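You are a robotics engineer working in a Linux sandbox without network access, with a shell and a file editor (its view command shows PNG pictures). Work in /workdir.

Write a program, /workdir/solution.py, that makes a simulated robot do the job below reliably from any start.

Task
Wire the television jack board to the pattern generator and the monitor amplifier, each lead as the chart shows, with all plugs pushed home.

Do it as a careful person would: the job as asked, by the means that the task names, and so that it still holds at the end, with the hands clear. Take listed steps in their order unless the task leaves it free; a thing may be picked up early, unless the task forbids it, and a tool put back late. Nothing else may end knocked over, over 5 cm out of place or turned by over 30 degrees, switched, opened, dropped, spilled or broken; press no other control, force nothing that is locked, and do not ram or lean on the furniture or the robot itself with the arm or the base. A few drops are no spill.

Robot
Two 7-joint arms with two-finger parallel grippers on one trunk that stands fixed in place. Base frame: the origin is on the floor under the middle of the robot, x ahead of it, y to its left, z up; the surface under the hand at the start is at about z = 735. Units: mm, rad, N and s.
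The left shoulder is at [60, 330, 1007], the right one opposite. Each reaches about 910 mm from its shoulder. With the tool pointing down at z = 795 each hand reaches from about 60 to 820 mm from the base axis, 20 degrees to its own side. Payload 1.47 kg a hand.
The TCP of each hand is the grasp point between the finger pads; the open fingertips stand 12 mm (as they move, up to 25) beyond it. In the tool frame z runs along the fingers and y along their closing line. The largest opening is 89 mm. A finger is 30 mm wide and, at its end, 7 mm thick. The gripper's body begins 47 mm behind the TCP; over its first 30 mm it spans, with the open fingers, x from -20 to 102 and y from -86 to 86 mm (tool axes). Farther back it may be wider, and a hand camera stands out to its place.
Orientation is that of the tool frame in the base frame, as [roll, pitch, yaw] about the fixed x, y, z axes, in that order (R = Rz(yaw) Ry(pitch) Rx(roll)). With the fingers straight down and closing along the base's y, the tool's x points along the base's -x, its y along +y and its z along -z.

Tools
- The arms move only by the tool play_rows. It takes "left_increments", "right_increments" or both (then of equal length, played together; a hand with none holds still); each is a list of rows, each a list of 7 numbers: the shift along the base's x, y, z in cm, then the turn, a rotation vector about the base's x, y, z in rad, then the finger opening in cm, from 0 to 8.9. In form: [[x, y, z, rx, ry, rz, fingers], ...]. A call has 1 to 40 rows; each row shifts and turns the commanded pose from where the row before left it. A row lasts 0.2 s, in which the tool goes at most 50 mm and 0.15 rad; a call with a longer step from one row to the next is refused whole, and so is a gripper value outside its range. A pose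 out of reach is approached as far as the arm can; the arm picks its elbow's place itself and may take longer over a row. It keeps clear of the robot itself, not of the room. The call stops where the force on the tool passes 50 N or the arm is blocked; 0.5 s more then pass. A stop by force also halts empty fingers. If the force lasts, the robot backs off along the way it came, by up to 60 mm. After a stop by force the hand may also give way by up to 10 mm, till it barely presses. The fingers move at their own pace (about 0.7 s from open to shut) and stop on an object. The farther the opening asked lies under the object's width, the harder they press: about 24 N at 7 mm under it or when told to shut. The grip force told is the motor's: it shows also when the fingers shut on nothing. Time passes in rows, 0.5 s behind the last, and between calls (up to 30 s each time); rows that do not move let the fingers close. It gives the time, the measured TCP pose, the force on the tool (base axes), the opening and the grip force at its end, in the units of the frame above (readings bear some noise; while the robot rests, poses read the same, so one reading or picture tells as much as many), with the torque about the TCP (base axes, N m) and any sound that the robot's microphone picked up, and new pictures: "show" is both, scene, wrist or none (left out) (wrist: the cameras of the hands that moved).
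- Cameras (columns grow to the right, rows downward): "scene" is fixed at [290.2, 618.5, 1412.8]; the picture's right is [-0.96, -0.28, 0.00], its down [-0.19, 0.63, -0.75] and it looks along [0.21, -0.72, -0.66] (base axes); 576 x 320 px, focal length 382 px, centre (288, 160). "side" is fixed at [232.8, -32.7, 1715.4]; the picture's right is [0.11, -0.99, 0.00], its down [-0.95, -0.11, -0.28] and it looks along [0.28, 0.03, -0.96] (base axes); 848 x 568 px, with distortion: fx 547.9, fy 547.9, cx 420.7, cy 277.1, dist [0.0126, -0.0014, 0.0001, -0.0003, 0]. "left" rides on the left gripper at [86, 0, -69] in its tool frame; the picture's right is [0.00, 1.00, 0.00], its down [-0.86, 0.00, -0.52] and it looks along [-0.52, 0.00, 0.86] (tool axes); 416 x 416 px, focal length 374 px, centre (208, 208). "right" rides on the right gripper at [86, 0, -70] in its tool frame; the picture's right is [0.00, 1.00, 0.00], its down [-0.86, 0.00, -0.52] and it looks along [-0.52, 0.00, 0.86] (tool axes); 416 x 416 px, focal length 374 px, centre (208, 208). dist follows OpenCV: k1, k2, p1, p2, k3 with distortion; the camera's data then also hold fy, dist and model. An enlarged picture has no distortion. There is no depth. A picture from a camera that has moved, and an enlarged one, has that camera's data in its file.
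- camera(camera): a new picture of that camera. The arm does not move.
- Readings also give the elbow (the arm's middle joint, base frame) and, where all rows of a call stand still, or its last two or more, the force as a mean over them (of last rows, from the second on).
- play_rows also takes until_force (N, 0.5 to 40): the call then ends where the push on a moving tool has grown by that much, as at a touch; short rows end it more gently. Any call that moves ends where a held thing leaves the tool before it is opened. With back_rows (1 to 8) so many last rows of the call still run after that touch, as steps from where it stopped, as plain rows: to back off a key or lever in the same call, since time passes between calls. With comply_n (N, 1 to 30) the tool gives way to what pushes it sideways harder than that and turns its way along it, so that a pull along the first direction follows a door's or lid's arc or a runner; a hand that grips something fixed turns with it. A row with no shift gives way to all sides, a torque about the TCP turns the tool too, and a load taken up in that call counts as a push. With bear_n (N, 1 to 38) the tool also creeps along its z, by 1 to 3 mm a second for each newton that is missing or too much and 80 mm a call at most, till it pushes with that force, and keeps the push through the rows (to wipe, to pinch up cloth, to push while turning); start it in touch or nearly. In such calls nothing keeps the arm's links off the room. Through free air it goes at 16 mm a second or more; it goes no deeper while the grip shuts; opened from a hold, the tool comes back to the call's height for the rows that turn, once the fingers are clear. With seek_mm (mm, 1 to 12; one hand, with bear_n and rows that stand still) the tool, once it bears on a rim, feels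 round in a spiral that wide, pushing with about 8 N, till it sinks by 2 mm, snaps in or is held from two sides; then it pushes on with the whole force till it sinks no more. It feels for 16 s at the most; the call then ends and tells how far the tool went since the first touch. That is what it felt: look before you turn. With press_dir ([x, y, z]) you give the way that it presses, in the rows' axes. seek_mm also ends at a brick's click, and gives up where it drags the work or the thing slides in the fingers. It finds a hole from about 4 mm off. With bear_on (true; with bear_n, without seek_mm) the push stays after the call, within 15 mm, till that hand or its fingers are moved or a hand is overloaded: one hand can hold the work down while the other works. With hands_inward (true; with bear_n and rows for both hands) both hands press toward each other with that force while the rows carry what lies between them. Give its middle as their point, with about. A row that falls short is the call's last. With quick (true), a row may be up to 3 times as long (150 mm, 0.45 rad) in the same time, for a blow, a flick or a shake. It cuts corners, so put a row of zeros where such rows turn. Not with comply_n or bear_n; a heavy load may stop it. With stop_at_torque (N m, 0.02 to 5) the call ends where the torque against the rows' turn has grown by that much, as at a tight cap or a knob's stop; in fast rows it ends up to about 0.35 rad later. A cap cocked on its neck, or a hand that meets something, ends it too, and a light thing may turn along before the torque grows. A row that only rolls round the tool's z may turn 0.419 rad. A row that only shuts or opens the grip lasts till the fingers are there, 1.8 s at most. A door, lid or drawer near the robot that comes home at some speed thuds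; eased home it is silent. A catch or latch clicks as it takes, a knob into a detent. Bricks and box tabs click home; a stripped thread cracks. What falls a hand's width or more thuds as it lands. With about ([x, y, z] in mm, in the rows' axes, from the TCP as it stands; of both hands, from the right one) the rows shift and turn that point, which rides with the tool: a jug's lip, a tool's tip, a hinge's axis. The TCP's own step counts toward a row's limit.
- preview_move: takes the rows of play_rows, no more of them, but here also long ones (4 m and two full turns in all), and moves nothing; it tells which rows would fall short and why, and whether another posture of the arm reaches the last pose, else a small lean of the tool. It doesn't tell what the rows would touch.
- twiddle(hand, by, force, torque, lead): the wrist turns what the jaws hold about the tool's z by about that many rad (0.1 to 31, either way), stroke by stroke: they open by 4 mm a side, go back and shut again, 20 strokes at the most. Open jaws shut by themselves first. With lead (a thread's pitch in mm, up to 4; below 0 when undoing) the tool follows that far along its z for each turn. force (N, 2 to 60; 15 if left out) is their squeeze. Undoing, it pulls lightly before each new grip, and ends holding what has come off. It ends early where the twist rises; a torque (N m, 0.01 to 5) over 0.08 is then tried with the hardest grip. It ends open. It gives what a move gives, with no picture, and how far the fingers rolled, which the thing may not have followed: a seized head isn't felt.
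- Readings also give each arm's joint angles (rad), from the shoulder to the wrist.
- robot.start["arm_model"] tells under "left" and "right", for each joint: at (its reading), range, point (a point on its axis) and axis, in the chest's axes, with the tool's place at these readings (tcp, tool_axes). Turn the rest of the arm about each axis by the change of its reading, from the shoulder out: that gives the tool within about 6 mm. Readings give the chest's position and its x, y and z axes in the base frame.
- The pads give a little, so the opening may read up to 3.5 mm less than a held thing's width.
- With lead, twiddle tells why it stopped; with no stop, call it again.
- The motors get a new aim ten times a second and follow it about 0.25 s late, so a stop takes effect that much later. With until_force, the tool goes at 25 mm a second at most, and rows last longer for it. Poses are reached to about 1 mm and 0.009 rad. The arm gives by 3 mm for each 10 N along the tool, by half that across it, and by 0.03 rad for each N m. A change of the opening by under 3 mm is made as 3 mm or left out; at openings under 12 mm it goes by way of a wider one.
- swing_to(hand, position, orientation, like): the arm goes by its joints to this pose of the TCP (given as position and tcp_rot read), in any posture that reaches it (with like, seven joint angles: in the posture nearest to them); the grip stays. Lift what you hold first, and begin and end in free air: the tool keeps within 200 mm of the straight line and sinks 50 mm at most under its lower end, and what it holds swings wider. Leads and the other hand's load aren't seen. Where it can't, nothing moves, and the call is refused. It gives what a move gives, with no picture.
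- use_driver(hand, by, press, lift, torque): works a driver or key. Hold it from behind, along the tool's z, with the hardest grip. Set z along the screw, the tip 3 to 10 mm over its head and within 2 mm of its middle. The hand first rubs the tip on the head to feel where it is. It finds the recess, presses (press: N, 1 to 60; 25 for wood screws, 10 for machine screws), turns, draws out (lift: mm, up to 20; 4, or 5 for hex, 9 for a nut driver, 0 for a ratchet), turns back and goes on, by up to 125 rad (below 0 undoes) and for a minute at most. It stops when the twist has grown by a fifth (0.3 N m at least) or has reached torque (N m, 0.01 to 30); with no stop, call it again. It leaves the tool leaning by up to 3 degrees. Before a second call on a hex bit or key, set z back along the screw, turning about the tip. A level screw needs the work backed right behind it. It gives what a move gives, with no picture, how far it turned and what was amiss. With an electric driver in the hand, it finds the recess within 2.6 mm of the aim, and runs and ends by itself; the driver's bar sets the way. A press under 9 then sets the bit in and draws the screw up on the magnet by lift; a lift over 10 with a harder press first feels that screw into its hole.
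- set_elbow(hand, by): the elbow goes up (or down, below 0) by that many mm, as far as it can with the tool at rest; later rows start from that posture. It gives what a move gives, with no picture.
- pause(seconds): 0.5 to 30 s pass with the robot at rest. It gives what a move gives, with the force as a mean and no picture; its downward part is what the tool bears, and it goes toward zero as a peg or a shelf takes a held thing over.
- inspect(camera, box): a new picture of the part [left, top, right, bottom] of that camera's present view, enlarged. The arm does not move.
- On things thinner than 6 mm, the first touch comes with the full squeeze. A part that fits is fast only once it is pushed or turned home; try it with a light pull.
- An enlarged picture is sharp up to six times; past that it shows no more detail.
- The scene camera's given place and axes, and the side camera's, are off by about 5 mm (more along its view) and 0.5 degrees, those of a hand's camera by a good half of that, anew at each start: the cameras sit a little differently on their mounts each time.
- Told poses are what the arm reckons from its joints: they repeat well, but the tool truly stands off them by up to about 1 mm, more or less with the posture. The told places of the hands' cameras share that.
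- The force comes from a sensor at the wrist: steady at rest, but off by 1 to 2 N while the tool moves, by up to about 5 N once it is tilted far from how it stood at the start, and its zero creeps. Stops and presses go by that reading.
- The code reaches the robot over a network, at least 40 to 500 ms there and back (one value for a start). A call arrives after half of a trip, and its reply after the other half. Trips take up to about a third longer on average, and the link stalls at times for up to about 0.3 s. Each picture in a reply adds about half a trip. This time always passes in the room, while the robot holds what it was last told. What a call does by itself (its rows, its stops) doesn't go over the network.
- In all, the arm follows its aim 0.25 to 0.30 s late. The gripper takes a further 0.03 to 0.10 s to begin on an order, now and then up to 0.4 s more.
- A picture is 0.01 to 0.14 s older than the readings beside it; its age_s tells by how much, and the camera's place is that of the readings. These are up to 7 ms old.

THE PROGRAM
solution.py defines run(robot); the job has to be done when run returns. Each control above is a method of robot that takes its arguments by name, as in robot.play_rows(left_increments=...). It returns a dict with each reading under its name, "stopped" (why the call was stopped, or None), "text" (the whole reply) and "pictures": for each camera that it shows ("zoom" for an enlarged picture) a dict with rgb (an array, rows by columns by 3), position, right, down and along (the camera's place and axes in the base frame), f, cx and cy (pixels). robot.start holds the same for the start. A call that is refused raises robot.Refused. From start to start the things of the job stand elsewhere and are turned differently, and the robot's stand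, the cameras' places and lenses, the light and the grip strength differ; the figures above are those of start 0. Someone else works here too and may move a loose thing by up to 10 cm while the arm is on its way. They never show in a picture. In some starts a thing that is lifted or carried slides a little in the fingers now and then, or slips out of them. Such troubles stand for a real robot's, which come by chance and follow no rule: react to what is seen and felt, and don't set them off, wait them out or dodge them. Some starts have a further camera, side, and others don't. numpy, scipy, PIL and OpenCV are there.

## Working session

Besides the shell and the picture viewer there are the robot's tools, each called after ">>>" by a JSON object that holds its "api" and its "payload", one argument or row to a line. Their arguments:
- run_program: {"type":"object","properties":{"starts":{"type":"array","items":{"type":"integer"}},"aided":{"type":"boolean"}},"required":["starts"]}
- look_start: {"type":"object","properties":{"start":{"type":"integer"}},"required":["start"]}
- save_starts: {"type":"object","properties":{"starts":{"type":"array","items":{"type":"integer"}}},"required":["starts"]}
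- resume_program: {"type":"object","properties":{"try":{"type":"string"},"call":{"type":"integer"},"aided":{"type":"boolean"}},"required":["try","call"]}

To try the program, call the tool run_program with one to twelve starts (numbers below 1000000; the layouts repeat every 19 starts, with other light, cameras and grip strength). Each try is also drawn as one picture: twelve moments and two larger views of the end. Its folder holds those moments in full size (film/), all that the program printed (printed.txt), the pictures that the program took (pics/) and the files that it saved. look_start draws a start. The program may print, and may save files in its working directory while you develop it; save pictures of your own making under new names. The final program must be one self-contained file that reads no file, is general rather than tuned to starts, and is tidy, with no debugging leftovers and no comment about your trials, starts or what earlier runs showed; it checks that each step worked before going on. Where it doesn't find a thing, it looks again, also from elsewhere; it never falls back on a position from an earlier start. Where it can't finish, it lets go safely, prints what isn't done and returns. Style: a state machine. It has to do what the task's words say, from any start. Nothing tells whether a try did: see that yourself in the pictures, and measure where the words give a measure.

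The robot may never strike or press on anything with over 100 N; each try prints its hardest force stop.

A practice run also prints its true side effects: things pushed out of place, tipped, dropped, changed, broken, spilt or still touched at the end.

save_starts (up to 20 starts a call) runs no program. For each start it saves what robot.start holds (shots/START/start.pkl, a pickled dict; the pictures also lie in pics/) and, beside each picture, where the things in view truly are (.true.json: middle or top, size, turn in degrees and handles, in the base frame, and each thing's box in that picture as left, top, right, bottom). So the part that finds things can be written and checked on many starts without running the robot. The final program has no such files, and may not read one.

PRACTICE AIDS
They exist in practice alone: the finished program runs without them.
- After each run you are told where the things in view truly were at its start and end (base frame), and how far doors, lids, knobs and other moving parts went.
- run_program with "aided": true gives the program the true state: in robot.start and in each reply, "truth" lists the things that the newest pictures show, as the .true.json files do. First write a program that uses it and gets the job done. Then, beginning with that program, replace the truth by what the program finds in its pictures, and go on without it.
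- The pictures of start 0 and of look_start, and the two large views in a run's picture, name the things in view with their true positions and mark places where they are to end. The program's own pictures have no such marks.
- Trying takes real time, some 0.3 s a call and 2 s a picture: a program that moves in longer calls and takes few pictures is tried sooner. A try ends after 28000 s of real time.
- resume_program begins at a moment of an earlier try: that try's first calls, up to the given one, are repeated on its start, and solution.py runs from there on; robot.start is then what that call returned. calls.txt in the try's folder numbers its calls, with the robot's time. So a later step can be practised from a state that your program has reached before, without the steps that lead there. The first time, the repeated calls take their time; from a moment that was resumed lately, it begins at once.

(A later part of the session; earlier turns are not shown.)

```bash
cd /workdir && cat src/h_job.py
```

```text
# ---------------------------------------------------------------- the state machine

class Job:
    """Each state does one step, checks it and returns the next state. A Setback leads to recover."""

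    SEARCH_PLACES = ((430, 160), (490, 250), (380, 130), (540, 140), (360, 290), (300, 170))
    CHART_VIEWS = ((130, 0, 330), (180, 130, 300), (180, -130, 300), (90, 0, 360))
    SURVEY_PLACES = ((182, 150), (270, 150), (200, 290), (130, 140))
    MOST_PICKS, MOST_SETBACKS = 45, 25

    def __init__(self, robot):
        self.robot = robot
        self.arms = [Arm(robot, "left"), Arm(robot, "right")]
        self.bench = self.wiring = self.planner = self.view = self.arches = None
        self.loose, self.pressed, self.filled, self.home = [], [], {}, set()
        self.plug = self.socket = self.hold = self.spot = self.held = self.mouth = None
        self.held_pitch = 0.0
        self.tries = collections.Counter()
        self.calibrated = False
        self.picks = self.setbacks = 0

    def run(self):
        state = self.find_sockets
        while state:
            log('==', state.__name__)  # DEV
            try:
                state = state()
            except (Setback, self.robot.Refused) as trouble:
                log('SETBACK', trouble)  # DEV
                self.setbacks += 1
                if state == self.finish:
                    print("Could not clear the hands:", trouble)
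                    return
                state = self.recover if self.setbacks < self.MOST_SETBACKS else self.finish

    # -- moving about

    @property
    def arm(self):
        """The arm that works, or that worked last."""
        return self.arms[0]

    def take_turn(self, arm, place):
        """Parks the other arm, and brings this one into its working posture high over the mat, toward a place."""
        if arm is not self.arm:
            self.arms.reverse()
        self.park(self.arms[1])
        above = self.bench.point(110, self.bench.lane(place), SURVEY_HEIGHT)
        above[1] = arm.side * min(arm.side * above[1], 170.0)
        above = arm.within(above, HIGH_REACH - 50)
        self.fly(arm, above, tool_rotation())
        arm.swing(above, tool_rotation())

    def rise(self, arm, height):
        if self.bench and arm.position[2] < self.bench.origin[2] + height - 5:
            arm.move(self.bench.over(arm.position, height), step=20.0)

    def fly(self, arm, position, rotation):
        """Takes an empty hand to a place over the bench, opening it on the way."""
        self.rise(arm, FREE_HEIGHT - 15)
        arm.opening = WIDE_OPEN
        if not arm.is_at(position, rotation, 3.0):
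            arm.move(position, rotation)
        if self.bench and position[2] > self.bench.origin[2] + LIFT_HEIGHT:
            arm.among_cords = False

    def park(self, arm):
        self.fly(arm, np.array([330.0, 430.0 * arm.side, 1020.0]), tool_rotation())

    def socket_pose(self, socket):
        """A socket's mouth and yaw as the working arm has measured them."""
        row = self.arm.socket_rows[socket[0]]
        return row.mouth(self.bench.slot(socket)), row.yaw

    def others(self):
        return [plug for plug in self.loose if plug is not self.plug]

    # -- getting to know the bench

    def wired_rows(self):
        """The rows that have plugs in them already; these hide them from a search."""
        return {device: self.bench.rows[device] for device, _ in self.filled}

    def find_sockets(self):
        rows = list(self.wired_rows().values())
        for (x, y), arm in itertools.product(self.SEARCH_PLACES, self.arms):
            self.fly(arm, np.array([x, y * arm.side, 1030.0]), tool_rotation(tilt=0.25))
            for guess in guess_socket_rows(arm.look()):
                if all(np.linalg.norm((guess.middle - row.middle)[:2]) > 60 for row in rows):
                    row = confirm_socket_row(guess, arm.zoom(guess.middle, 50))
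                    rows += [row] if row else []
            if name_socket_rows(rows):
                self.bench = Bench(name_socket_rows(rows), self.filled)
                return self.read_chart if self.calibrated else self.calibrate
        return self.finish

    def calibrate(self):
        for arm in self.arms:
            for back, left in ((182, 165), (205, 195), (160, 140)):
                self.fly(arm, self.bench.point(back, left * arm.side, FREE_HEIGHT), tool_rotation())
                if arm.calibrate():
                    break
            else:
                return self.finish
        self.calibrated = True
        return self.find_sockets

    def read_chart(self):
        """Finds the card behind the boxes, brings the camera before its middle and reads it."""
        bench = self.bench
        for back, lane, up in self.CHART_VIEWS:
            arm = min(self.arms, key=lambda arm: arm.stretch(bench.point(0, lane, 0)))
            self.take_turn(arm, bench.origin)
            for _ in range(2):
                self.fly(arm, bench.point(back, lane, up), tool_rotation(bench.yaw, tilt=0.85))
                pictures = [arm.look()]
                middle = Chart(pictures, bench.point(-275, lane, 175), bench.yaw).middle
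                lane = np.clip(bench.lane(middle), -170, 170)
            pictures += [arm.zoom(middle + side * 125 * bench.left, 140) for side in (-1, 1)]
            self.wiring = Chart(pictures, middle, bench.yaw).wiring()
            log('WIRING', self.wiring == dict(zip(SOCKETS, LEADS[:3] * 2 + LEADS[3:] * 2)), middle.tolist(), bench.yaw)  # DEV
            if self.wiring:
                return self.measure_sockets
        return self.finish

    def measure_sockets(self):
        """Each arm measures the rows in its reach from the posture in which it will plug them."""
        rows = {}
        for arm in list(self.arms):
            self.take_turn(arm, self.bench.origin)
            arm.socket_rows = {device: row for device, row in arm.socket_rows.items() if device in self.wired_rows()}
            for device, row in sorted(self.bench.rows.items(), key=lambda item: -arm.stretch(item[1].middle)):
                place = row.middle - 38 * heading(row.yaw) + 25 * UP
                if arm.stretch(place) > ARM_REACH or device in self.wired_rows():
                    continue
                self.fly(arm, self.bench.over(place, FREE_HEIGHT), tool_rotation(row.yaw))
                arm.move(place, step=20.0)
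                row, _ = row.fitted([arm.zoom(row.middle, 48)], 5.0, np.arange(-9, 10, 3), (-0.04, 0.0, 0.04))
                row, quality = row.fitted([arm.zoom(row.mouth(slot) + 4 * heading(row.yaw), 13)
                                           for slot in (0, -1, 1)], 1.0)
                log('measured', arm.hand, device, row.middle, row.yaw * 57.3, quality, row.middle - self.bench.rows[device].middle)  # DEV
                if quality < 0.55:
                    self.setbacks += 5
                    return self.find_sockets if self.setbacks < self.MOST_SETBACKS else self.finish
                arm.socket_rows[device] = rows[device] = row
        self.bench = Bench({**self.bench.rows, **rows}, self.filled)
        self.planner = Planner(self.wiring, {socket: self.bench.lane(self.bench.mouth(socket)) for socket in SOCKETS})
        return self.survey

    # -- choosing the next plug

    def find_plugs(self, wanted, least_room, least_score):
        """The loose plugs of the wanted colours that lie at least so far before the sockets."""
        def is_loose(point):
            seated = [self.bench.mouth(socket) for socket in self.filled if self.wiring[socket] == colour]
            beside_seated = any(abs((mouth - point) @ self.bench.left) < 45 for mouth in seated)
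            return self.bench.room_ahead(point) > (3 if beside_seated else least_room)

        plugs = []
        for colour in sorted(set(wanted), key=LEADS.index):
            plugs += self.view.plugs(colour, is_loose, least_score)[:wanted.count(colour)]
        log('loose', ' | '.join('%s %d %d %d %.2f' % (p.colour, *p.middle[:2], p.yaw * 57.3, p.score) for p in plugs))  # DEV
        return plugs

    def survey(self):
        """Looks over the mat, from more places while a plug is missing."""
        bench = self.bench
        wanted = [self.wiring[socket] for socket in SOCKETS if socket not in self.filled]
        if not wanted or self.picks >= self.MOST_PICKS or any(arm.heard_pop for arm in self.arms):
            return self.check_plugs
        pictures = []
        for back, left in self.SURVEY_PLACES:
            for arm in self.arms:
                self.fly(arm, bench.point(back, left * arm.side, SURVEY_HEIGHT), tool_rotation(bench.yaw))
                pictures.append(arm.look())
            self.view = TopView(pictures, bench.point(150, 0, LYING_HEIGHT), (210, 470))
            self.arches = TopView(pictures, bench.point(80, 0, ARCH_HEIGHT), (70, 350))
            self.loose = self.find_plugs(wanted, least_room=3, least_score=0.72)
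            if len(self.loose) == len(wanted):
                return self.choose
        self.loose = self.loose or self.find_plugs(wanted, least_room=-20, least_score=0.55)
        return self.choose if self.loose else self.check_plugs

    def choose(self):
        """Settles which plug is next and how to take it; unless it can go straight in, also where to lay it."""
        bench = self.bench
        self.picks += 1
        lanes = {plug: bench.lane(plug.middle) for plug in self.loose}
        for self.plug, self.socket, lane in self.planner.best_plan(lanes, bench.filled).moves:
            holds = list(bench.holds(self.view, self.plug, self.others(), self.arms))
            if holds:
                break
        else:
            return self.check_plugs
        target = bench.point(GRIP_PLACE - HOME_DEPTH, lane, 0)
        pluggers = [arm for arm in self.arms
                    if self.socket and self.socket[0] in arm.socket_rows and arm.stretch(target) < ARM_REACH]

        def cost(hold):
            stretch = max(hold.arm.stretch(hold.point), hold.arm.stretch(target))
            tries = self.tries[self.plug.colour, hold[:3]]
            return hold.cost + (hold.arm not in pluggers) + stretch / 1000 + 0.6 * tries ** 2

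        hold = self.hold = min(holds, key=cost)
        self.tries[self.plug.colour, hold[:3]] += 1
        log('CHOSE', self.plug.colour, self.plug.middle, self.socket, target, hold.arm.hand, hold[1:3], '%.2f' % hold.cost, [a.hand for a in pluggers])  # DEV
        self.take_turn(hold.arm, hold.point)
        if hold.place > PLUG_LENGTH:
            return self.draw_out
        if hold.arm in pluggers and hold.place == GRIP_PLACE and not hold.backward:
            self.spot = None
            return self.sight_socket
        goal = bench.point(66, (lane + 2 * lanes[self.plug]) / 3 if self.socket else lane, 0)
        takers = sorted(pluggers, key=lambda arm: arm is not hold.arm)[:1]
        self.spot = bench.free_spot(self.view, self.plug, self.others(), [hold.arm] + takers, goal, hold.backward)
        log('spot', self.spot)  # DEV
        return self.pick

    def look_at_socket(self, socket):
        mouth, yaw = self.socket_pose(socket)
        self.fly(self.arm, self.bench.over(mouth - 25 * heading(yaw), FREE_HEIGHT - 15), tool_rotation(yaw))
        return mouth, yaw, self.arm.zoom(mouth - 12 * heading(yaw), 30)

    def sight_socket(self):
        """Sees where the socket is now, for the boxes stand loose and may creep under a push."""
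        mouth, yaw, picture = self.look_at_socket(self.socket)
        seen_at, quality = max((fit_socket(mouth, yaw, picture, UP, reach) for reach in (1.5, 4.0, 12.0)),
                               key=lambda fit: fit[1])
        log('sight', seen_at - mouth, quality)  # DEV
        if quality < 0.5:
            return self.measure_sockets
        self.arm.socket_rows[self.socket[0]].middle += seen_at - mouth
        return self.pick

    def note_move(self, place):
        """Tells the planner across which leads the held plug has been carried."""
        plan = self.planner.start({plug: self.bench.lane(plug.middle) for plug in self.loose}, self.bench.filled)
        self.planner.on_top = self.planner.move(plan, self.plug, None, self.bench.lane(place)).on_top
        self.held = None

    # -- handling a plug

    def mat_level(self, point):
        row = min(self.arm.socket_rows.values(), key=lambda row: np.linalg.norm(row.middle - point))
        return row.middle[2] - SOCKET_HEIGHT

    def go_down(self, point, rotation, aside=None):
        """Lowers the fingers to a point, or till they touch something; gives how far they stay short.

        Empty fingers come down shut and to one side, and open just over the point, so that no cord gets between them.
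        """
        arm = self.arm
        target = point - (FINGER_REACH - LYING_HEIGHT) * rotation[:, 2]
        hover = target + 19 * UP
        entry = hover if aside is None else hover + aside
        arm.opening = 0.0
        arm.move(np.append(entry[:2], arm.position[2]), rotation, step=18.0)
        arm.among_cords = True
        arm.move(entry, rotation, step=5.0)
        if aside is not None:
            arm.move(hover, rotation, step=5.0)
            arm.grip(PICK_OPENING)
        arm.settle(hover, rotation, 1.0)
        arm.shift(-22 * UP, step=2.0, until_force=4.0)
        return arm.position[2] - target[2]

    def pick(self):
        arm, bench, plug, hold = self.arm, self.bench, self.plug, self.hold
        inward = unit(bench.over(arm.shoulder, 0) - bench.over(plug.middle, 0))
        pictures = []
        for side in (1, -1):
            place = plug.middle + 10 * inward + 30 * side * np.cross(UP, inward)
            self.fly(arm, bench.over(place, FREE_HEIGHT), tool_rotation(hold.yaw))
            pictures.append(arm.zoom(plug.middle, 44))
        plug, quality = fit_lying_plug(plug, pictures, self.mat_level(plug.middle) + LYING_HEIGHT)
        log('turn', arm.reply.get(arm.hand + " joints allow a turn about the tool's z of"), arm.reply[arm.hand + '_joint angles'])  # DEV
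        log('lying', plug.middle, plug.middle - self.plug.middle, plug.yaw * 57.3, plug.pitch * 57.3, quality)  # DEV
        if quality < 0.5:
            raise Setback("the plug is not where it was seen")
        yaw, tilt = plug.yaw, np.clip(plug.pitch, -0.3, 0.3) * (abs(plug.pitch) > 0.06)
        if hold.backward:
            yaw, tilt = yaw + np.pi, -tilt
        aside = bench.way_in(self.arches, hold, plug.colour)
        short = self.go_down(plug.at(hold.place), tool_rotation(yaw, tilt), aside)
        log('touch', short, 'aside', aside)  # DEV
        if short > 4.2:
            raise Setback("something lies under the fingers")
        if short < 1.5:
            arm.shift(1.0 * UP)
        arm.grip(0.0)
        if not arm.holds_plug():
            raise Setback("the fingers did not close on the plug")
        self.held = arm.rotation.T @ (plug.at(0.0) - arm.position) * [1, 0, 1]
        retreat = max(42 - bench.room_ahead(plug.at(0.0)), 0.0)
        arm.move(arm.position + 14 * UP, step=5.0)
        arm.move(arm.position + aside - retreat * bench.ahead, step=5.0)
        self.rise(arm, CARRY_HEIGHT)
        return self.carry if self.spot is None else self.lay_down

    def travel(self, place, rotation):
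        """Takes the held plug over a place. Across other leads it lifts the whole cord where it can, not to drag them."""
        arm, bench, colour = self.arm, self.bench, self.plug.colour
        start, goal = bench.lane(arm.position), bench.lane(place)
        anchors = [bench.lane(bench.mouth(socket)) for socket in self.filled if self.wiring[socket] == colour]
        ends = [plug.middle for plug in self.others()]
        ends += [bench.mouth(socket) for socket in self.filled if self.wiring[socket] != colour]
        crosses = any((bench.lane(end) - start) * (bench.lane(end) - goal) < 0 for end in ends)
        if anchors and crosses and all(lower != colour for _, lower in self.planner.on_top):
            lanes = np.clip([start, goal], anchors[0] - 100, anchors[0] + 100)
            for lane, up in ((lanes[0], LIFT_HEIGHT), (lanes[1], LIFT_HEIGHT), (goal, FREE_HEIGHT + 20)):
                arm.move(arm.within(bench.point(125, lane, up), HIGH_REACH), rotation, step=18.0)
        arm.move(bench.over(place, CARRY_HEIGHT), rotation, step=18.0)

    def check_hold(self):
        """Looks at the plug in the fingers, and keeps up with small shifts of it."""
        if not self.arm.holds_plug():
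            raise Setback("the plug slipped out")
        front, pitch, quality = fit_held_plug(self.held, self.arm.zoom([-3, 0, 17], 24, in_tool=True))
        if quality < 0.4 or abs(pitch) > 0.14 or np.linalg.norm(front - self.held) > 2.5:
            raise Setback("the plug slid in the fingers")
        self.held, self.held_pitch = front, pitch * (abs(pitch) > 0.035)

    def pose_for(self, front, yaw):
        """The hand's pose that brings the held plug, level, to a place."""
        rotation = tool_rotation(yaw, -self.held_pitch)
        return front - rotation @ self.held, rotation

    def carry(self):
        """Brings the plug to just before its socket, and lines it up with what the camera sees there."""
        arm = self.arm
        mouth, yaw = self.socket_pose(self.socket)
        self.check_hold()
        position, rotation = self.pose_for(mouth - 9.0 * heading(yaw), yaw)
        self.travel(position - 40.0 * heading(yaw), rotation)
        arm.move(self.bench.over(position, CARRY_HEIGHT), rotation)
        self.check_hold()
        arm.move(*self.pose_for(mouth - 9.0 * heading(yaw), yaw), step=5.0)
        self.check_hold()
        self.mouth, quality = fit_socket(mouth, yaw, arm.zoom(mouth, 13), heading(yaw), 2.5)
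        log('ahead', self.mouth - mouth, quality)  # DEV
        if quality < 0.5:
            raise Setback("the socket is not in plain view")
        return self.insert

    def push(self, axis, depth):
        """Pushes along the axis, giving way to side forces, till the plug snaps in or goes no farther."""
        arm = self.arm
        rest = arm.force
        arm.shift((HOME_DEPTH + 1 - depth()) * axis, step=1.5, until_force=5.0)
        aim = arm.position.copy()
        for _ in range(22):
            force = arm.force - rest
            thrust, entered = -force @ axis, depth() > 2.0
            log('     depth %.1f' % depth(), force)  # DEV
            if "snap" in arm.heard or thrust > (27.0 if entered else 11.0) or depth() > HOME_DEPTH + 4.0:
                break
            step = (2.5 if entered and thrust < 13.0 else 1.2) * axis + np.clip(0.2 * (force + thrust * axis), -1.0, 1.0)
            aim += step
            arm.shift(step)
        snapped = "snap" in arm.heard
        arm.shift(arm.position - aim)
        return snapped, entered

    def insert(self):
        arm = self.arm
        yaw = arm.socket_rows[self.socket[0]].yaw
        axis = heading(yaw)

        def depth():
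            return (arm.position + arm.rotation @ self.held - self.mouth) @ axis

        for left, up in ((0, 0), (0, 1.3), (0, -1.3), (1.2, 0), (-1.2, 0)):
            arm.settle(*self.pose_for(self.mouth - 7 * axis + left * left_of(yaw) + up * UP, yaw))
            snapped, entered = self.push(axis, depth)
            log('INSERTED', self.socket, snapped, entered, (left, up), arm.position + arm.rotation @ self.held - self.mouth, arm.force)  # DEV
            if snapped or entered:
                self.note_move(self.mouth)
                self.filled[self.socket] = arm
                self.tries.clear()
                self.let_go(arm)
                return self.withdraw if snapped else self.press_home
            arm.shift((-7 - depth()) * axis, step=3.0)
        raise Setback("the plug did not enter its socket")

    def let_go(self, arm):
        """Opens no wider than it takes, for the plugs beside are close."""
        for opening in (RELEASE_OPENING, RELEASE_OPENING + 1.5, PICK_OPENING):
            arm.grip(opening)
            if arm.width > 2 * PLUG_RADIUS + 1.5:
                return

    def press_home(self):
        """Takes a plug that is in its socket by the boot, and pushes on its shoulder."""
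        arm = self.arm
        mouth, yaw = self.socket_pose(self.socket)
        axis, rotation = heading(yaw), tool_rotation(yaw)
        start = mouth + (HOME_DEPTH - 2.0 - BOOT_PLACE) * axis + (FINGER_REACH - 7.0) * UP
        arm.opening = RELEASE_OPENING
        if arm.position[2] > start[2] + 10:
            arm.move(self.bench.over(start, CARRY_HEIGHT), rotation, step=10.0)
        arm.among_cords = True
        arm.move(start, rotation, step=5.0)
        arm.settle(start, rotation)
        arm.grip(0.0)
        result = (  # DEV
        self.push(axis, lambda: (arm.position - start) @ axis + 3.0)
        )  # DEV
        log('PRESSED', self.socket, result)  # DEV
        self.pressed.append(self.socket)
        self.let_go(arm)
        return self.withdraw

    def withdraw(self):
        self.arm.move(self.arm.position + 20 * UP, step=5.0)
        return self.inspect_plug(self.socket) or self.survey

    def inspect_plug(self, socket):
        """Looks at a filled socket; gives the state that puts it right, or None where nothing is to be done."""
        depth, quality = fit_seated_plug(*self.look_at_socket(socket))
        log('JUDGE', socket, depth, quality)  # DEV
        self.home.discard(socket)
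        if quality < 0.5:
            del self.filled[socket]
            return self.survey
        if depth > HOME_DEPTH - 0.8:
            self.home.add(socket)
        elif self.pressed.count(socket) < 2:
            self.socket = socket
            return self.press_home
        return None

    def lay_down(self):
        """Lays the held plug on the chosen spot, pointing at the sockets as far as the wrist allows."""
        arm, bench, hold = self.arm, self.bench, self.hold
        rotation = tool_rotation(arm.side * min(2.9, arm.side * hold.yaw + 2.8) if hold.backward else bench.yaw)
        place = self.spot + (BODY_MIDDLE - hold.place) * bench.ahead
        self.travel(place, rotation)
        self.go_down(place, rotation)
        arm.grip(PICK_OPENING)
        self.note_move(self.spot)
        return self.survey

    def put_down(self):
        """Lets go of the held plug right below where it is."""
        self.arm.shift(self.bench.over(self.arm.position, 0) - self.arm.position, step=4.0, until_force=4.0)
        self.arm.grip(PICK_OPENING)
        self.held = None

    def draw_out(self):
        """Draws a plug that the fingers cannot get at into the open by its cord."""
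        arm, bench, hold = self.arm, self.bench, self.hold
        log('DRAW', arm.hand, hold.point, hold.yaw)  # DEV
        self.fly(arm, bench.over(hold.point, FREE_HEIGHT), tool_rotation(hold.yaw))
        self.go_down(hold.point, tool_rotation(hold.yaw), bench.way_in(self.arches, hold, self.plug.colour))
        arm.grip(0.0)
        if not 1.0 < arm.width < 4.5:
            raise Setback("the fingers did not close on the cord alone")
        way = -unit(heading(hold.yaw) + 0.8 * bench.ahead) * np.clip(85 - bench.room_ahead(self.plug.middle), 30, 60)
        for shift in (7 * UP, way, -6 * UP):
            arm.shift(shift, step=1.5, until_force=3.0)
        arm.grip(PICK_OPENING)
        return self.survey

    def recover(self):
        """Lays down what is still in the fingers, or sheds a cord from them, and starts afresh from a survey."""
        arm, bench = self.arm, self.bench
        if self.view is None:
            return self.find_sockets
        height = arm.position[2] - bench.origin[2]
        if self.held is not None and arm.width > 2.5:
            if self.spot is None and (bench.room_ahead(arm.position) < 50 or gap_to_plug(arm.position, self.plug) > 35):
                self.spot = bench.free_spot(self.view, self.plug, self.others(), [arm], self.plug.middle, False)
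                self.rise(arm, CARRY_HEIGHT)
                return self.lay_down
            self.put_down()
        elif arm.stopped and arm.among_cords and height > CARRY_HEIGHT - 15:
            arm.shift(-np.clip(height - CARRY_HEIGHT, 0, 25) * UP, step=5.0)
            arm.grip(WIDE_OPEN)
        elif arm.opening < RELEASE_OPENING:
            self.let_go(arm)
        self.held = None
        return self.survey

    # -- ending

    def check_plugs(self):
        """Looks at every plug once more, at the end or after a pop, for a cord may have tugged at it."""
        for arm in list(self.arms):
            self.take_turn(arm, self.bench.origin)
            for socket in SOCKETS:
                remedy = self.inspect_plug(socket) if self.filled.get(socket) is arm else None
                if remedy:
                    return remedy
        work_goes_on = any(arm.heard_pop for arm in self.arms)
        for arm in self.arms:
            arm.heard_pop = False
        return self.survey if work_goes_on else self.finish

    def finish(self):
        missing = [" ".join(socket) for socket in SOCKETS if socket not in self.home]
        print("No plug is home in: " + ", ".join(missing) if missing else "All twelve plugs are home.")
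        if self.held is not None:
            self.put_down()
        for arm in self.arms:  # DEV
            if self.bench: self.fly(arm, self.bench.point(182, 150 * arm.side, 270), tool_rotation()); arm.look()  # DEV
        for arm in self.arms:
            self.park(arm)


def run(robot):
    Job(robot).run()
```

```bash
cd /workdir && cat src/b_pic.py src/c_see.py
```

```text
# ---------------------------------------------------------------- pictures and outline fitting

class Picture:
    """A hand camera's picture with its corrected pinhole model, in the base frame or the tool frame."""

    def __init__(self, data, mount_error, in_tool=False):
        self.rgb = np.asarray(data["rgb"], np.float32)
        self.smooth = cv2.GaussianBlur(self.rgb, (0, 0), 1.2)
        self.size = np.array(self.rgb.shape[1::-1])
        self.f = float(data["f"])
        self.centre = np.array([data["cx"], data["cy"]], float) - 0.5
        self.told_origin = CAMERA_PLACE if in_tool else np.array(data["position"], float)
        self.told_axes = CAMERA_AXES if in_tool else np.array([data["right"], data["down"], data["along"]], float)
        self.correct(mount_error)

    def correct(self, mount_error):
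        self.origin = self.told_origin + mount_error[:3] @ self.told_axes
        self.axes = Rotation.from_rotvec(mount_error[3:6]).as_matrix() @ self.told_axes

    def project(self, points):
        local = (np.asarray(points, float) - self.origin) @ self.axes.T
        return self.centre + self.f * local[..., :2] / np.maximum(local[..., 2:], 1e-3)

    def on_level(self, pixel, height):
        """Where the ray through a pixel meets a level plane."""
        ray = np.append((np.asarray(pixel, float) - self.centre) / self.f, 1.0) @ self.axes
        return self.origin + ray * (height - self.origin[2]) / min(ray[2], -1e-3)

    def scale(self, point):
        """Pixels per mm at a point."""
        return self.f / max((point - self.origin) @ self.axes[2], 20.0)

    def inside(self, pixels, margin=2):
        return np.all((pixels >= margin) & (pixels <= self.size - 1 - margin), axis=-1)

    def sample(self, pixels, image=None):
        pixels = np.clip(np.asarray(pixels, np.float32), -1e4, 1e4)
        grid = pixels if pixels.ndim == 3 else pixels.reshape(1, -1, 2)
        values = cv2.remap(self.smooth if image is None else image, grid, None, cv2.INTER_LINEAR,
                           borderMode=cv2.BORDER_REPLICATE)
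        return values.reshape(pixels.shape[:-1] + values.shape[2:])

    def trace(self, points, tangents):
        """An outline's pixels, with its direction and its normal at each."""
        at = self.project(points)
        along = unit(self.project(points + 0.05 * tangents) - at)
        return at, along, along[:, ::-1] * [1, -1]


def best_shift(picture, outline, reach):
    """The shift across the view, within reach, that lays an outline on the strongest edges, and its score."""
    points, tangents, seen = outline
    at, _, normal = picture.trace(points, tangents)
    seen = seen & picture.inside(at)
    if seen.sum() < 10:
        return np.zeros(3), 0.0
    at, normal = at[seen], normal[seen]
    scale = picture.scale(points.mean(axis=0))
    step = max(max(0.2, reach / 20) * scale, 0.7)
    image = cv2.GaussianBlur(picture.rgb, (0, 0), max(step, 1.0))
    steps = step * np.arange(-int(reach * scale / step), int(reach * scale / step) + 1)
    shifts = np.stack(np.meshgrid(steps, steps), axis=-1).reshape(-1, 1, 2)
    slope = picture.sample(at + shifts + step * normal, image) - picture.sample(at + shifts - step * normal, image)
    score = np.sqrt(np.linalg.norm(slope, axis=2)).mean(axis=1)
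    return shifts[np.argmax(score), 0] @ picture.axes[:2] / scale, score.max()


def find_edges(picture, outline, reach):
    """For each point of an outline the nearest clear edge across it: pixel, normal (mm per pixel), weight."""
    points, tangents, seen = outline
    at, along, normal = picture.trace(points, tangents)
    scale = picture.scale(points.mean(axis=0))
    span = max(reach * scale, 2.5)
    steps = np.arange(-np.ceil(span) - 1, np.ceil(span) + 1.1, 0.5)
    line = at[:, None] + steps[:, None] * normal[:, None]
    profile = sum(picture.sample(line + k * along[:, None]) for k in (-2, 0, 2)) / 3
    slope = np.linalg.norm(profile[:, 2:] - profile[:, :-2], axis=2)
    steps = steps[1:-1]
    peaks = (slope[:, 1:-1] >= slope[:, 2:]) & (slope[:, 1:-1] > slope[:, :-2])
    best = 1 + np.argmax(peaks * np.sqrt(slope[:, 1:-1]) * np.exp(-0.5 * (steps[1:-1] / span) ** 2), axis=1)
    low, top, high = (slope[np.arange(len(at)), best + k] for k in (-1, 0, 1))
    offset = steps[best] + 0.25 * np.clip((low - high) / np.minimum(low - 2 * top + high, -1e-6), -1, 1)
    seen = seen & picture.inside(at, 4)
    weight = seen * peaks.any(axis=1) * np.clip((top - 1.0) / 4.0, 0, 1)
    return at + offset[:, None] * normal, normal / scale, weight, seen


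def fit_edges(outline, start, spread, pictures, reaches, prior=None):
    """Fits the values of outline(values, picture) to the pictures; also gives the share of it that lies on edges."""
    values, spread = np.array(start, float), np.array(spread, float)
    prior = values.copy() if prior is None else np.array(prior, float)
    for reach in reaches:
        edges = [find_edges(picture, outline(values, picture), reach) for picture in pictures]
        weight, seen = (np.concatenate([edge[k] for edge in edges]) for k in (2, 3))

        def misfit(trial):
            return np.concatenate([((picture.project(outline(trial, picture)[0]) - edge[0]) * edge[1]).sum(axis=1)
                                   for picture, edge in zip(pictures, edges)])

        error = misfit(values)
        jacobian = np.stack([(misfit(values + 0.01 * step) - error) / 0.01 for step in np.diag(spread)], axis=1)
        change = np.zeros(len(values))
        for width in reach * np.array([1.0, 0.5, 0.35, 0.35]):
            trust = weight / (1 + ((error + jacobian @ change) / width) ** 2) ** 2 / 0.15 ** 2
            change = -np.linalg.solve(jacobian.T @ (jacobian * trust[:, None]) + np.eye(len(values)),
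                                      jacobian.T @ (trust * error) + (values - prior) / spread)
        values = values + change * spread
        error = error + jacobian @ change
    return values, np.sum((np.abs(error) < 0.22) & (weight > 0.1)) / max(seen.sum(), 1)


def join(parts):
    """One outline (points, tangents, seen) from several."""
    return tuple(np.concatenate(column) for column in zip(*parts))


def ring(centre, axis, radius, angles):
    side = unit(np.array([-axis[1], axis[0], 0.0]))
    top = np.cross(axis, side)
    cos, sin = np.cos(angles)[:, None], np.sin(angles)[:, None]
    return centre + radius * (cos * top + sin * side), cos * side - sin * top, np.ones(len(angles), bool)


def finger_outline(gap, reach, side):
    ends = (FINGER_EDGES + [0.0, gap / 2, reach]) * [1, side, 1]
    return join([(np.linspace(a, b, 10), np.tile(unit(b - a), (10, 1)), np.ones(10, bool)) for a, b in ends])


def socket_outline(mouth, axis, eye):
    """The coloured flange, less what the barrel hides, and the three circles of the barrel's face."""
    angles = np.linspace(0, 2 * np.pi, 56, endpoint=False)
    points, tangents, _ = ring(mouth + SOCKET_LENGTH * axis, axis, FLANGE_RADIUS, angles)
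    rays = eye - points
    crossing = points - rays * (SOCKET_LENGTH / (rays @ axis))[:, None]
    flange = points, tangents, np.linalg.norm(crossing - mouth, axis=1) > 5.2
    return join([flange] + [ring(mouth, axis, radius, angles[::2]) for radius in (4.12, 3.0, 1.72)])


def plug_outline(front, axis, eye, gripped=False):
    """The edges of a plug's metal shell, body and boot; front is the middle of the shell's rim."""
    ahead = (eye - front) @ axis
    radial = eye - front - ahead * axis
    distance = np.linalg.norm(radial)
    near = radial / distance
    across = np.cross(axis, near)

    def arc(place, radius, half, count):
        angles = np.linspace(-half, half, count)[:, None]
        return (front + place * axis + radius * (np.cos(angles) * near + np.sin(angles) * across),
                np.cos(angles) * across - np.sin(angles) * near, np.ones(count, bool))

    def flanks(a, b, count):
        place, radius = np.linspace(a, b, count).T[:, :, None]
        slope = (b[1] - a[1]) / (b[0] - a[0])
        cos = np.clip((a[1] + slope * (ahead - a[0])) / distance, -0.95, 0.95)
        outward = [cos * near + sign * np.sqrt(1 - cos * cos) * across for sign in (-1, 1)]
        return join([(front + place * axis + radius * out, np.tile(unit(axis + slope * out), (count, 1)),
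                      np.ones(count, bool)) for out in outward])

    parts = [arc(0.0, 5.35, 1.3, 14), flanks((-1, 5.35), (-6, 5.35), 4), arc(-8.74, 6.13, 1.1, 14),
             arc(-28.67, 6.35, 1.1, 12), flanks((-32, 4.69), (-43, 3.0), 10), arc(-PLUG_LENGTH, 2.85, 1.3, 8)]
    return join(parts if gripped else parts + [flanks((-11, PLUG_RADIUS), (-28, 6.35), 12)])


# ---------------------------------------------------------------- sockets

class SocketRow:
    """Three sockets side by side. middle is the mouth of the middle one, yaw the way that a plug goes in."""

    def __init__(self, middle, yaw, pitch, rings, panel_shade=0.0):
        self.middle, self.yaw, self.pitch = np.array(middle, float), float(yaw), pitch
        self.rings, self.panel_shade = rings, panel_shade

    def mouth(self, slot):
        return self.middle + slot * self.pitch * left_of(self.yaw)

    def outline(self, values, picture):
        return join([socket_outline(values[:3] + slot * self.pitch * left_of(values[3]), heading(values[3]),
                                    picture.origin) for slot in (-1, 0, 1)])

    def fitted(self, pictures, reach, depths=(0.0,), turns=(0.0,)):
        """This row fitted to pictures, and how well it fits. The first picture is searched for it."""
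        ray = unit(self.middle - pictures[0].origin)
        starts = [np.append(self.middle + depth * ray, self.yaw + turn) for depth in depths for turn in turns]
        trials = [(best_shift(pictures[0], self.outline(start, pictures[0]), reach), start) for start in starts]
        (shift, _), start = max(trials, key=lambda trial: trial[0][1])
        values, quality = fit_edges(self.outline, start + np.append(shift, 0.0), [8, 8, 8, 0.1], pictures,
                                    [1.5, 1.0, 0.7, 0.5, 0.3])
        return SocketRow(values[:3], values[3], self.pitch, self.rings, self.panel_shade), quality

    def flange_colour(self, picture, slot, radius=6.6):
        points = ring(self.mouth(slot) + SOCKET_LENGTH * heading(self.yaw), heading(self.yaw), radius,
                      np.linspace(-1.5, 1.5, 15))[0]
        return np.median(picture.sample(picture.project(points)), axis=0) + 6.0


def ring_colour(rgb):
    red, blue = np.log(rgb[0] / rgb[1]), np.log(rgb[2] / rgb[1])
    return "red" if red > 0.65 else "yellow" if blue < -0.65 else "white"


def round_spots(picture, image):
    """Places at the sockets' level where an image has a lone spot of a flange's size."""
    scale = picture.scale(picture.on_level(picture.size / 2, ROUGH_SOCKET_Z))
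    strength = cv2.GaussianBlur(np.clip(image / np.median(picture.rgb), 0, 2), (0, 0), 3.5 * scale)
    peaks = (strength == cv2.dilate(strength, np.ones((13, 13), np.uint8))) & (strength > 0.12)
    spots = []
    for row, column in np.argwhere(peaks):
        place = picture.on_level((column, row), ROUGH_SOCKET_Z)
        around = ring(place, heading(0.0), 16.0, np.linspace(0, 2 * np.pi, 24, endpoint=False))[0]
        if picture.sample(picture.project(around), strength).max() < 0.75 * strength[row, column]:
            spots.append(place)
    return spots


def guess_socket_rows(picture):
    """Rows that a wide picture suggests: a red, a yellow and a white spot in line at a socket's pitch."""
    red, green, blue = picture.rgb.transpose(2, 0, 1)
    reds = round_spots(picture, red - 1.3 * np.maximum(green, blue))
    yellows = round_spots(picture, np.minimum(red, green) - 1.2 * blue)
    rows = []
    for red_spot, yellow_spot in itertools.product(reds, yellows):
        for white_spot in ((red_spot + yellow_spot) / 2, 2 * red_spot - yellow_spot, 2 * yellow_spot - red_spot):
            spots = sorted(zip((red_spot, yellow_spot, white_spot), ("red", "yellow", "white")), key=lambda s: s[0][1])
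            span = spots[2][0] - spots[0][0]
            yaw, pitch = np.arctan2(-span[0], span[1]), np.linalg.norm(span) / 2
            white, yellow = picture.sample(picture.project([white_spot, yellow_spot])) + 6.0
            if 23 < pitch < 38 and abs(yaw) < 0.7 and ring_colour(white) == "white" and white[1] > 0.7 * yellow[1]:
                rings = {colour: slot for slot, (_, colour) in zip((-1, 0, 1), spots)}
                rows.append(SocketRow(spots[1][0] - 6.0 * heading(yaw), yaw, pitch, rings))
    return rows


def confirm_socket_row(guess, picture):
    """The guessed row fitted to an enlarged picture, or None where that shows no such sockets."""
    fits = []
    for pitch in (BOARD_PITCH, BOX_PITCH):
        middle = picture.origin + (guess.middle - picture.origin) * pitch / guess.pitch
        depths = np.linalg.norm(middle - picture.origin) * np.linspace(-0.06, 0.06, 5)
        row = SocketRow(middle, guess.yaw, pitch, guess.rings)
        row, _ = row.fitted([picture], 8.0, depths, np.linspace(-0.12, 0.12, 5))
        fits.append(row.fitted([picture], 2.0))
    row, quality = max(fits, key=lambda fit: fit[1])
    log('row', guess.middle, guess.pitch, '->', row.middle, row.yaw, row.pitch, [round(f[1], 2) for f in fits])  # DEV
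    if quality < 0.45 or any(ring_colour(row.flange_colour(picture, slot)) != name for name, slot in row.rings.items()):
        return None
    white = row.rings["white"]
    row.panel_shade = row.flange_colour(picture, white, 11.0)[1] / row.flange_colour(picture, white)[1]
    return row


def name_socket_rows(rows):
    """Tells the rows apart: the board has the two close-set ones, inputs on the left; the generator is the pale box."""
    board = sorted((row for row in rows if row.pitch == BOARD_PITCH), key=lambda row: -row.middle[1])
    boxes = sorted((row for row in rows if row.pitch == BOX_PITCH), key=lambda row: -row.panel_shade)
    if len(board) != 2 or len(boxes) != 2:
        return None
    return {"GENERATOR": boxes[0], "AV IN": board[0], "AV OUT": board[1], "MONITOR": boxes[1]}


# ---------------------------------------------------------------- leads on the mat

class Plug:
    """A plug by the middle of its body and the way that it points."""

    def __init__(self, colour, middle, yaw, pitch=0.0, score=0.0):
        self.colour, self.middle, self.yaw = colour, np.array(middle, float), wrap(float(yaw))
        self.pitch, self.score = float(pitch), score

    def at(self, place):
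        return self.middle + (BODY_MIDDLE - place) * heading(self.yaw, self.pitch)


def patch(along, across):
    """Sample points on both sides of an axis."""
    return np.array([(a, side * b) for a in along for b in across for side in (-1, 1)], float)


def laid_out(points, middle, yaw):
    """Sample points (along, across) placed at one or many middles."""
    return np.asarray(middle)[..., None, :2] + points @ np.array([heading(yaw)[:2], left_of(yaw)[:2]])


class TopView:
    """A level from above at a millimetre a cell: how much of each cell has each lead's colour."""

    BODY = patch(range(-8, 9, 4), (1.5, 4.2))
    BOOT = np.vstack([patch((-13, -17), (2.5,)), patch((-21,), (1.2,))])
    CORD = patch((-28, -33), (0.3,))
    BESIDE = np.vstack([patch(range(-8, 9, 8), (9.5,)), patch((-18, -23), (6.8,)), patch((-29,), (5.5,))])
    SHELL = patch((13, 17), (2.0,))
    AHEAD = patch((23, 28, 33), (1.2,))

    def __init__(self, pictures, centre, half):
        self.corner = centre[:2] - half
        x, y = np.meshgrid(*(self.corner[k] + np.arange(2 * half[k]) for k in (0, 1)))
        self.cells = np.stack([x, y, np.full_like(x, centre[2])], axis=-1)
        self.shares = {name: np.zeros(x.shape, np.float32) for name in LEADS + ("mat",)}
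        nearest = np.full(x.shape, np.inf)
        for picture in pictures:
            pixels = picture.project(self.cells)
            column, row = np.moveaxis(pixels / picture.size - 0.5, -1, 0)
            behind_fingers = (row > 0.1) & (np.abs(column) > 0.25)
            seen = picture.inside(pixels) & ~behind_fingers
            blur = max(0.6, 0.5 * picture.scale(centre))
            shares = self.classify(picture.sample(pixels, cv2.GaussianBlur(picture.rgb, (0, 0), blur)), seen)
            distance = np.where(seen, np.abs(pixels - picture.size / 2).max(axis=-1), np.inf)
            for name, share in shares.items():
                self.shares[name][distance < nearest] = share[distance < nearest]
            nearest = np.minimum(nearest, distance)
        self.shares["lead"] = sum(self.shares[name] for name in LEADS)

    @staticmethod
    def classify(rgb, seen):
        logs = np.log(rgb + 6.0)
        hue, light = logs[..., ::2] - logs[..., 1:2], logs[..., 1]
        mat = seen & (np.abs(hue - [-0.15, -0.2]).max(axis=-1) < 0.16)
        if mat.sum() < 200:
            return {}
        hue = hue - np.median(hue[mat], axis=0)
        mat = (seen & (np.linalg.norm(hue, axis=-1) < 0.08)).astype(np.float32)
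        weight = cv2.blur(mat, (61, 61)) + 1e-4
        hue = hue - cv2.blur(hue * mat[..., None], (61, 61)) / weight[..., None]
        light = light - (cv2.blur(light * mat, (61, 61)) + 1e-4 * np.median(light[seen])) / weight
        known = np.array(list(HUES.values()))
        kind = np.argmax(hue @ unit(known).T, axis=-1)
        amount = (hue * known[kind]).sum(axis=-1) / (known[kind] ** 2).sum(axis=-1)
        shares = {name: (kind == k) * np.clip((amount - 0.25) / 0.4, 0, 1) for k, name in enumerate(HUES)}
        neutral = shares["grey"] * (amount < 2.5) * (light > -1.0)
        shares["white"] = neutral * np.clip((light - 0.08) / 0.12, 0, 1)
        shares["grey"] = neutral - shares["white"]
        shares["mat"] = 1 - sum(shares.values()) - (light <= -1.0)
        del shares["wood"]
        return shares

    def share(self, name, points):
        grid = (points - self.corner).astype(np.float32)
        values = cv2.remap(self.shares[name], grid.reshape(-1, grid.shape[-2], 2), None, cv2.INTER_LINEAR)
        return values.reshape(grid.shape[:-1])

    def plug_score(self, colour, middles, yaw):
        def mean(points, name=colour):
            return self.share(name, laid_out(points, middles, yaw)).mean(axis=-1)

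        def filled(points):
            return 0.6 * mean(points) + 0.4 * mean(points, "lead")

        shell = 0.1 * (mean(self.SHELL, "lead") - 1) if colour == "grey" else -0.25 * mean(self.SHELL)
        return (0.65 * filled(self.BODY) + 0.25 * filled(self.BOOT) + 0.1 * filled(self.CORD)
                - 0.6 * mean(self.BESIDE) - 0.25 * mean(self.AHEAD) + shell)

    def plugs(self, colour, allowed=np.any, least_score=0.55):
        """The plugs of a colour whose middles lie where allowed(point) holds, the clearest first."""
        thick = cv2.GaussianBlur(self.shares[colour], (0, 0), 4.0)
        peaks = (thick == cv2.dilate(thick, np.ones((13, 13), np.uint8))) & (thick > 0.45)
        shifts = np.array(list(itertools.product(np.arange(-10.5, 11, 1.5), repeat=2)))
        found = []
        for peak in self.cells[peaks]:
            if not allowed(peak):
                continue
            yaws = np.arange(-np.pi, np.pi, np.pi / 30)
            scores = np.array([self.plug_score(colour, peak[:2] + shifts, yaw) for yaw in yaws])
            turn, shift = np.unravel_index(np.argmax(scores), scores.shape)
            found.append(Plug(colour, peak + np.append(shifts[shift], 0.0), yaws[turn], score=scores.max()))
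        plugs = []
        for plug in sorted(found, key=lambda plug: -plug.score):
            if plug.score > least_score and all(gap_to_plug(plug.middle, other) > 9 for other in plugs):
                plugs.append(plug)
        return plugs

    def follow_cord(self, plug, length):
        """Goes along the cord behind a plug; yields how far it is, the point, and the yaw that leads to the plug."""
        point, yaw = plug.at(PLUG_LENGTH), plug.yaw
        behind, turns = patch((-3, -6, -9, -13), (0.6,)), np.linspace(-0.45, 0.45, 13)
        for place in np.arange(PLUG_LENGTH + 4, length, 4):
            shares = np.array([self.share(plug.colour, laid_out(behind, point, yaw + turn)).mean() for turn in turns])
            if shares.max() < 0.2:
                return
            yaw += turns[np.argmax(shares - 0.3 * np.abs(turns))]
            point = point - 4 * heading(yaw)
            yield place, point, yaw

    def clutter(self, points, colour):
        """How much of the leads other than one there is at some points."""
        return self.share("lead", points) - self.share(colour, points)


def gap_to_segment(points, a, b):
    """Distance seen from above."""
    offset, span = np.asarray(points)[..., :2] - a[:2], b[:2] - a[:2]
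    share = np.clip(offset @ span / (span @ span), 0, 1)
    return np.linalg.norm(offset - share[..., None] * span, axis=-1)


def gap_to_plug(points, plug):
    return gap_to_segment(points, plug.at(0.0), plug.at(PLUG_LENGTH))


def plug_pose_outline(values, picture):
    axis = heading(values[3], values[4])
    return plug_outline(values[:3] + BODY_MIDDLE * axis, axis, picture.origin)


def triangulate(pictures, points):
    """Where the rays from the cameras through one point for each come nearest."""
    rays = [unit(point - picture.origin) for picture, point in zip(pictures, points)]
    across = [1.002 * np.eye(3) - np.outer(ray, ray) for ray in rays]
    return np.linalg.solve(sum(across), sum(matrix @ point for matrix, point in zip(across, points)))


def fit_lying_plug(plug, pictures, level):
    """A plug that was seen from above, fitted to close pictures from two sides, and how well it fits.

    It may rest on cords, raised and pitched. If not, its height is the known level, which is the more exact.
    """
    sightings = [min(TopView([picture], np.append(plug.middle[:2], level), (70, 70)).plugs(plug.colour),
                     key=lambda seen: np.linalg.norm(seen.middle - plug.middle), default=plug) for picture in pictures]
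    guesses = [(plug.middle, plug.yaw, 0.0)] + list(itertools.product(
        [triangulate(pictures, [seen.middle for seen in sightings])],
        [sightings[0].yaw + wrap(sightings[1].yaw - sightings[0].yaw) / 2], np.arange(-0.6, 0.4, 0.15)))
    fits = []
    for middle, yaw, pitch in guesses:
        start = np.append(middle, [yaw, pitch])
        start[:3] = triangulate(pictures, [middle + best_shift(picture, plug_pose_outline(start, picture), 6.0)[0]
                                           for picture in pictures])
        fits.append(fit_edges(plug_pose_outline, start, [3, 3, 3, 0.1, 0.1], pictures, [1.5, 1.0, 0.7, 0.5, 0.35]))
    log('   fits', np.array([f[1] for f in fits]), np.array([f[0][4] for f in fits]))  # DEV
    values, quality = max(fits, key=lambda fit: fit[1])
    if values[2] < level + 1.5:
        eye = np.mean([picture.origin for picture in pictures], axis=0)
        values[:3] = eye + (values[:3] - eye) * (level - eye[2]) / (values[2] - eye[2])
    return Plug(plug.colour, values[:3], values[3], values[4]), quality


def fit_held_plug(front, picture):
    """Where the front of a gripped plug is in the tool frame, how far the plug is pitched, and how well it fits."""
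    def outline(values, view):
        return plug_outline(values[:3], FINGERS_DOWN @ heading(0.0, values[3]), view.origin, gripped=True)

    fits = []
    for pitch, reach in ((0.0, 0.6), (0.0, 3.0), (-0.08, 3.0), (0.08, 3.0)):
        start = np.append(front + best_shift(picture, outline(np.append(front, pitch), picture), reach)[0], pitch)
        fits.append(fit_edges(outline, start, [0.1, 0.1, 0.1, 0.03], [picture], [1.0, 0.6, 0.4]))
    values, quality = max(fits, key=lambda fit: fit[1])
    log('held', front, '->', values[:3], values[3] * 57.3, quality)  # DEV
    return values[:3], values[3], quality


def fit_socket(mouth, yaw, picture, trusted, reach, filled=False):
    """A socket's mouth by its upper part, which shows over a held or a seated plug, and how well it fits.

    One picture gives no depth, so the mouth keeps its place along the trusted direction.
    """
    def outline(values, view):
        points, tangents, seen = socket_outline(values, heading(yaw), view.origin)
        ahead, left, up = np.array([heading(yaw), left_of(yaw), UP]) @ (points - values).T
        return points, tangents, seen & (up > -2.0) & (ahead > 1.0 if filled else np.abs(left) < 5.5)

    def along_ray(point):
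        ray = point - picture.origin
        return point + ray * ((mouth - point) @ trusted) / (ray @ trusted)

    start = along_ray(mouth + best_shift(picture, outline(mouth, picture), reach)[0])
    seen_at, quality = fit_edges(outline, start, [0.1, 0.1, 0.1], [picture], [0.5, 0.3])
    return along_ray(seen_at), quality


def fit_seated_plug(mouth, yaw, picture):
    """How deep a plug's shell is on a socket, and how well a plug fits there."""
    def outline(values, view):
        return plug_outline(values, heading(yaw), view.origin)

    mouth0 = mouth  # DEV
    mouth, _ = fit_socket(mouth, yaw, picture, UP, 3.0, filled=True)
    log("flange", mouth - mouth0, _)  # DEV
    fronts = [mouth + depth * heading(yaw) for depth in np.arange(-3.0, HOME_DEPTH + 1, 2.0)]
    (shift, _), front = max(((best_shift(picture, outline(front, picture), 1.6), front) for front in fronts),
                            key=lambda trial: trial[0][1])
    front, quality = fit_edges(outline, front + shift, [0.1, 0.1, 0.1], [picture], [0.8, 0.5, 0.35])
    return (picture.on_level(picture.project(front), mouth[2]) - mouth) @ heading(yaw), quality
```

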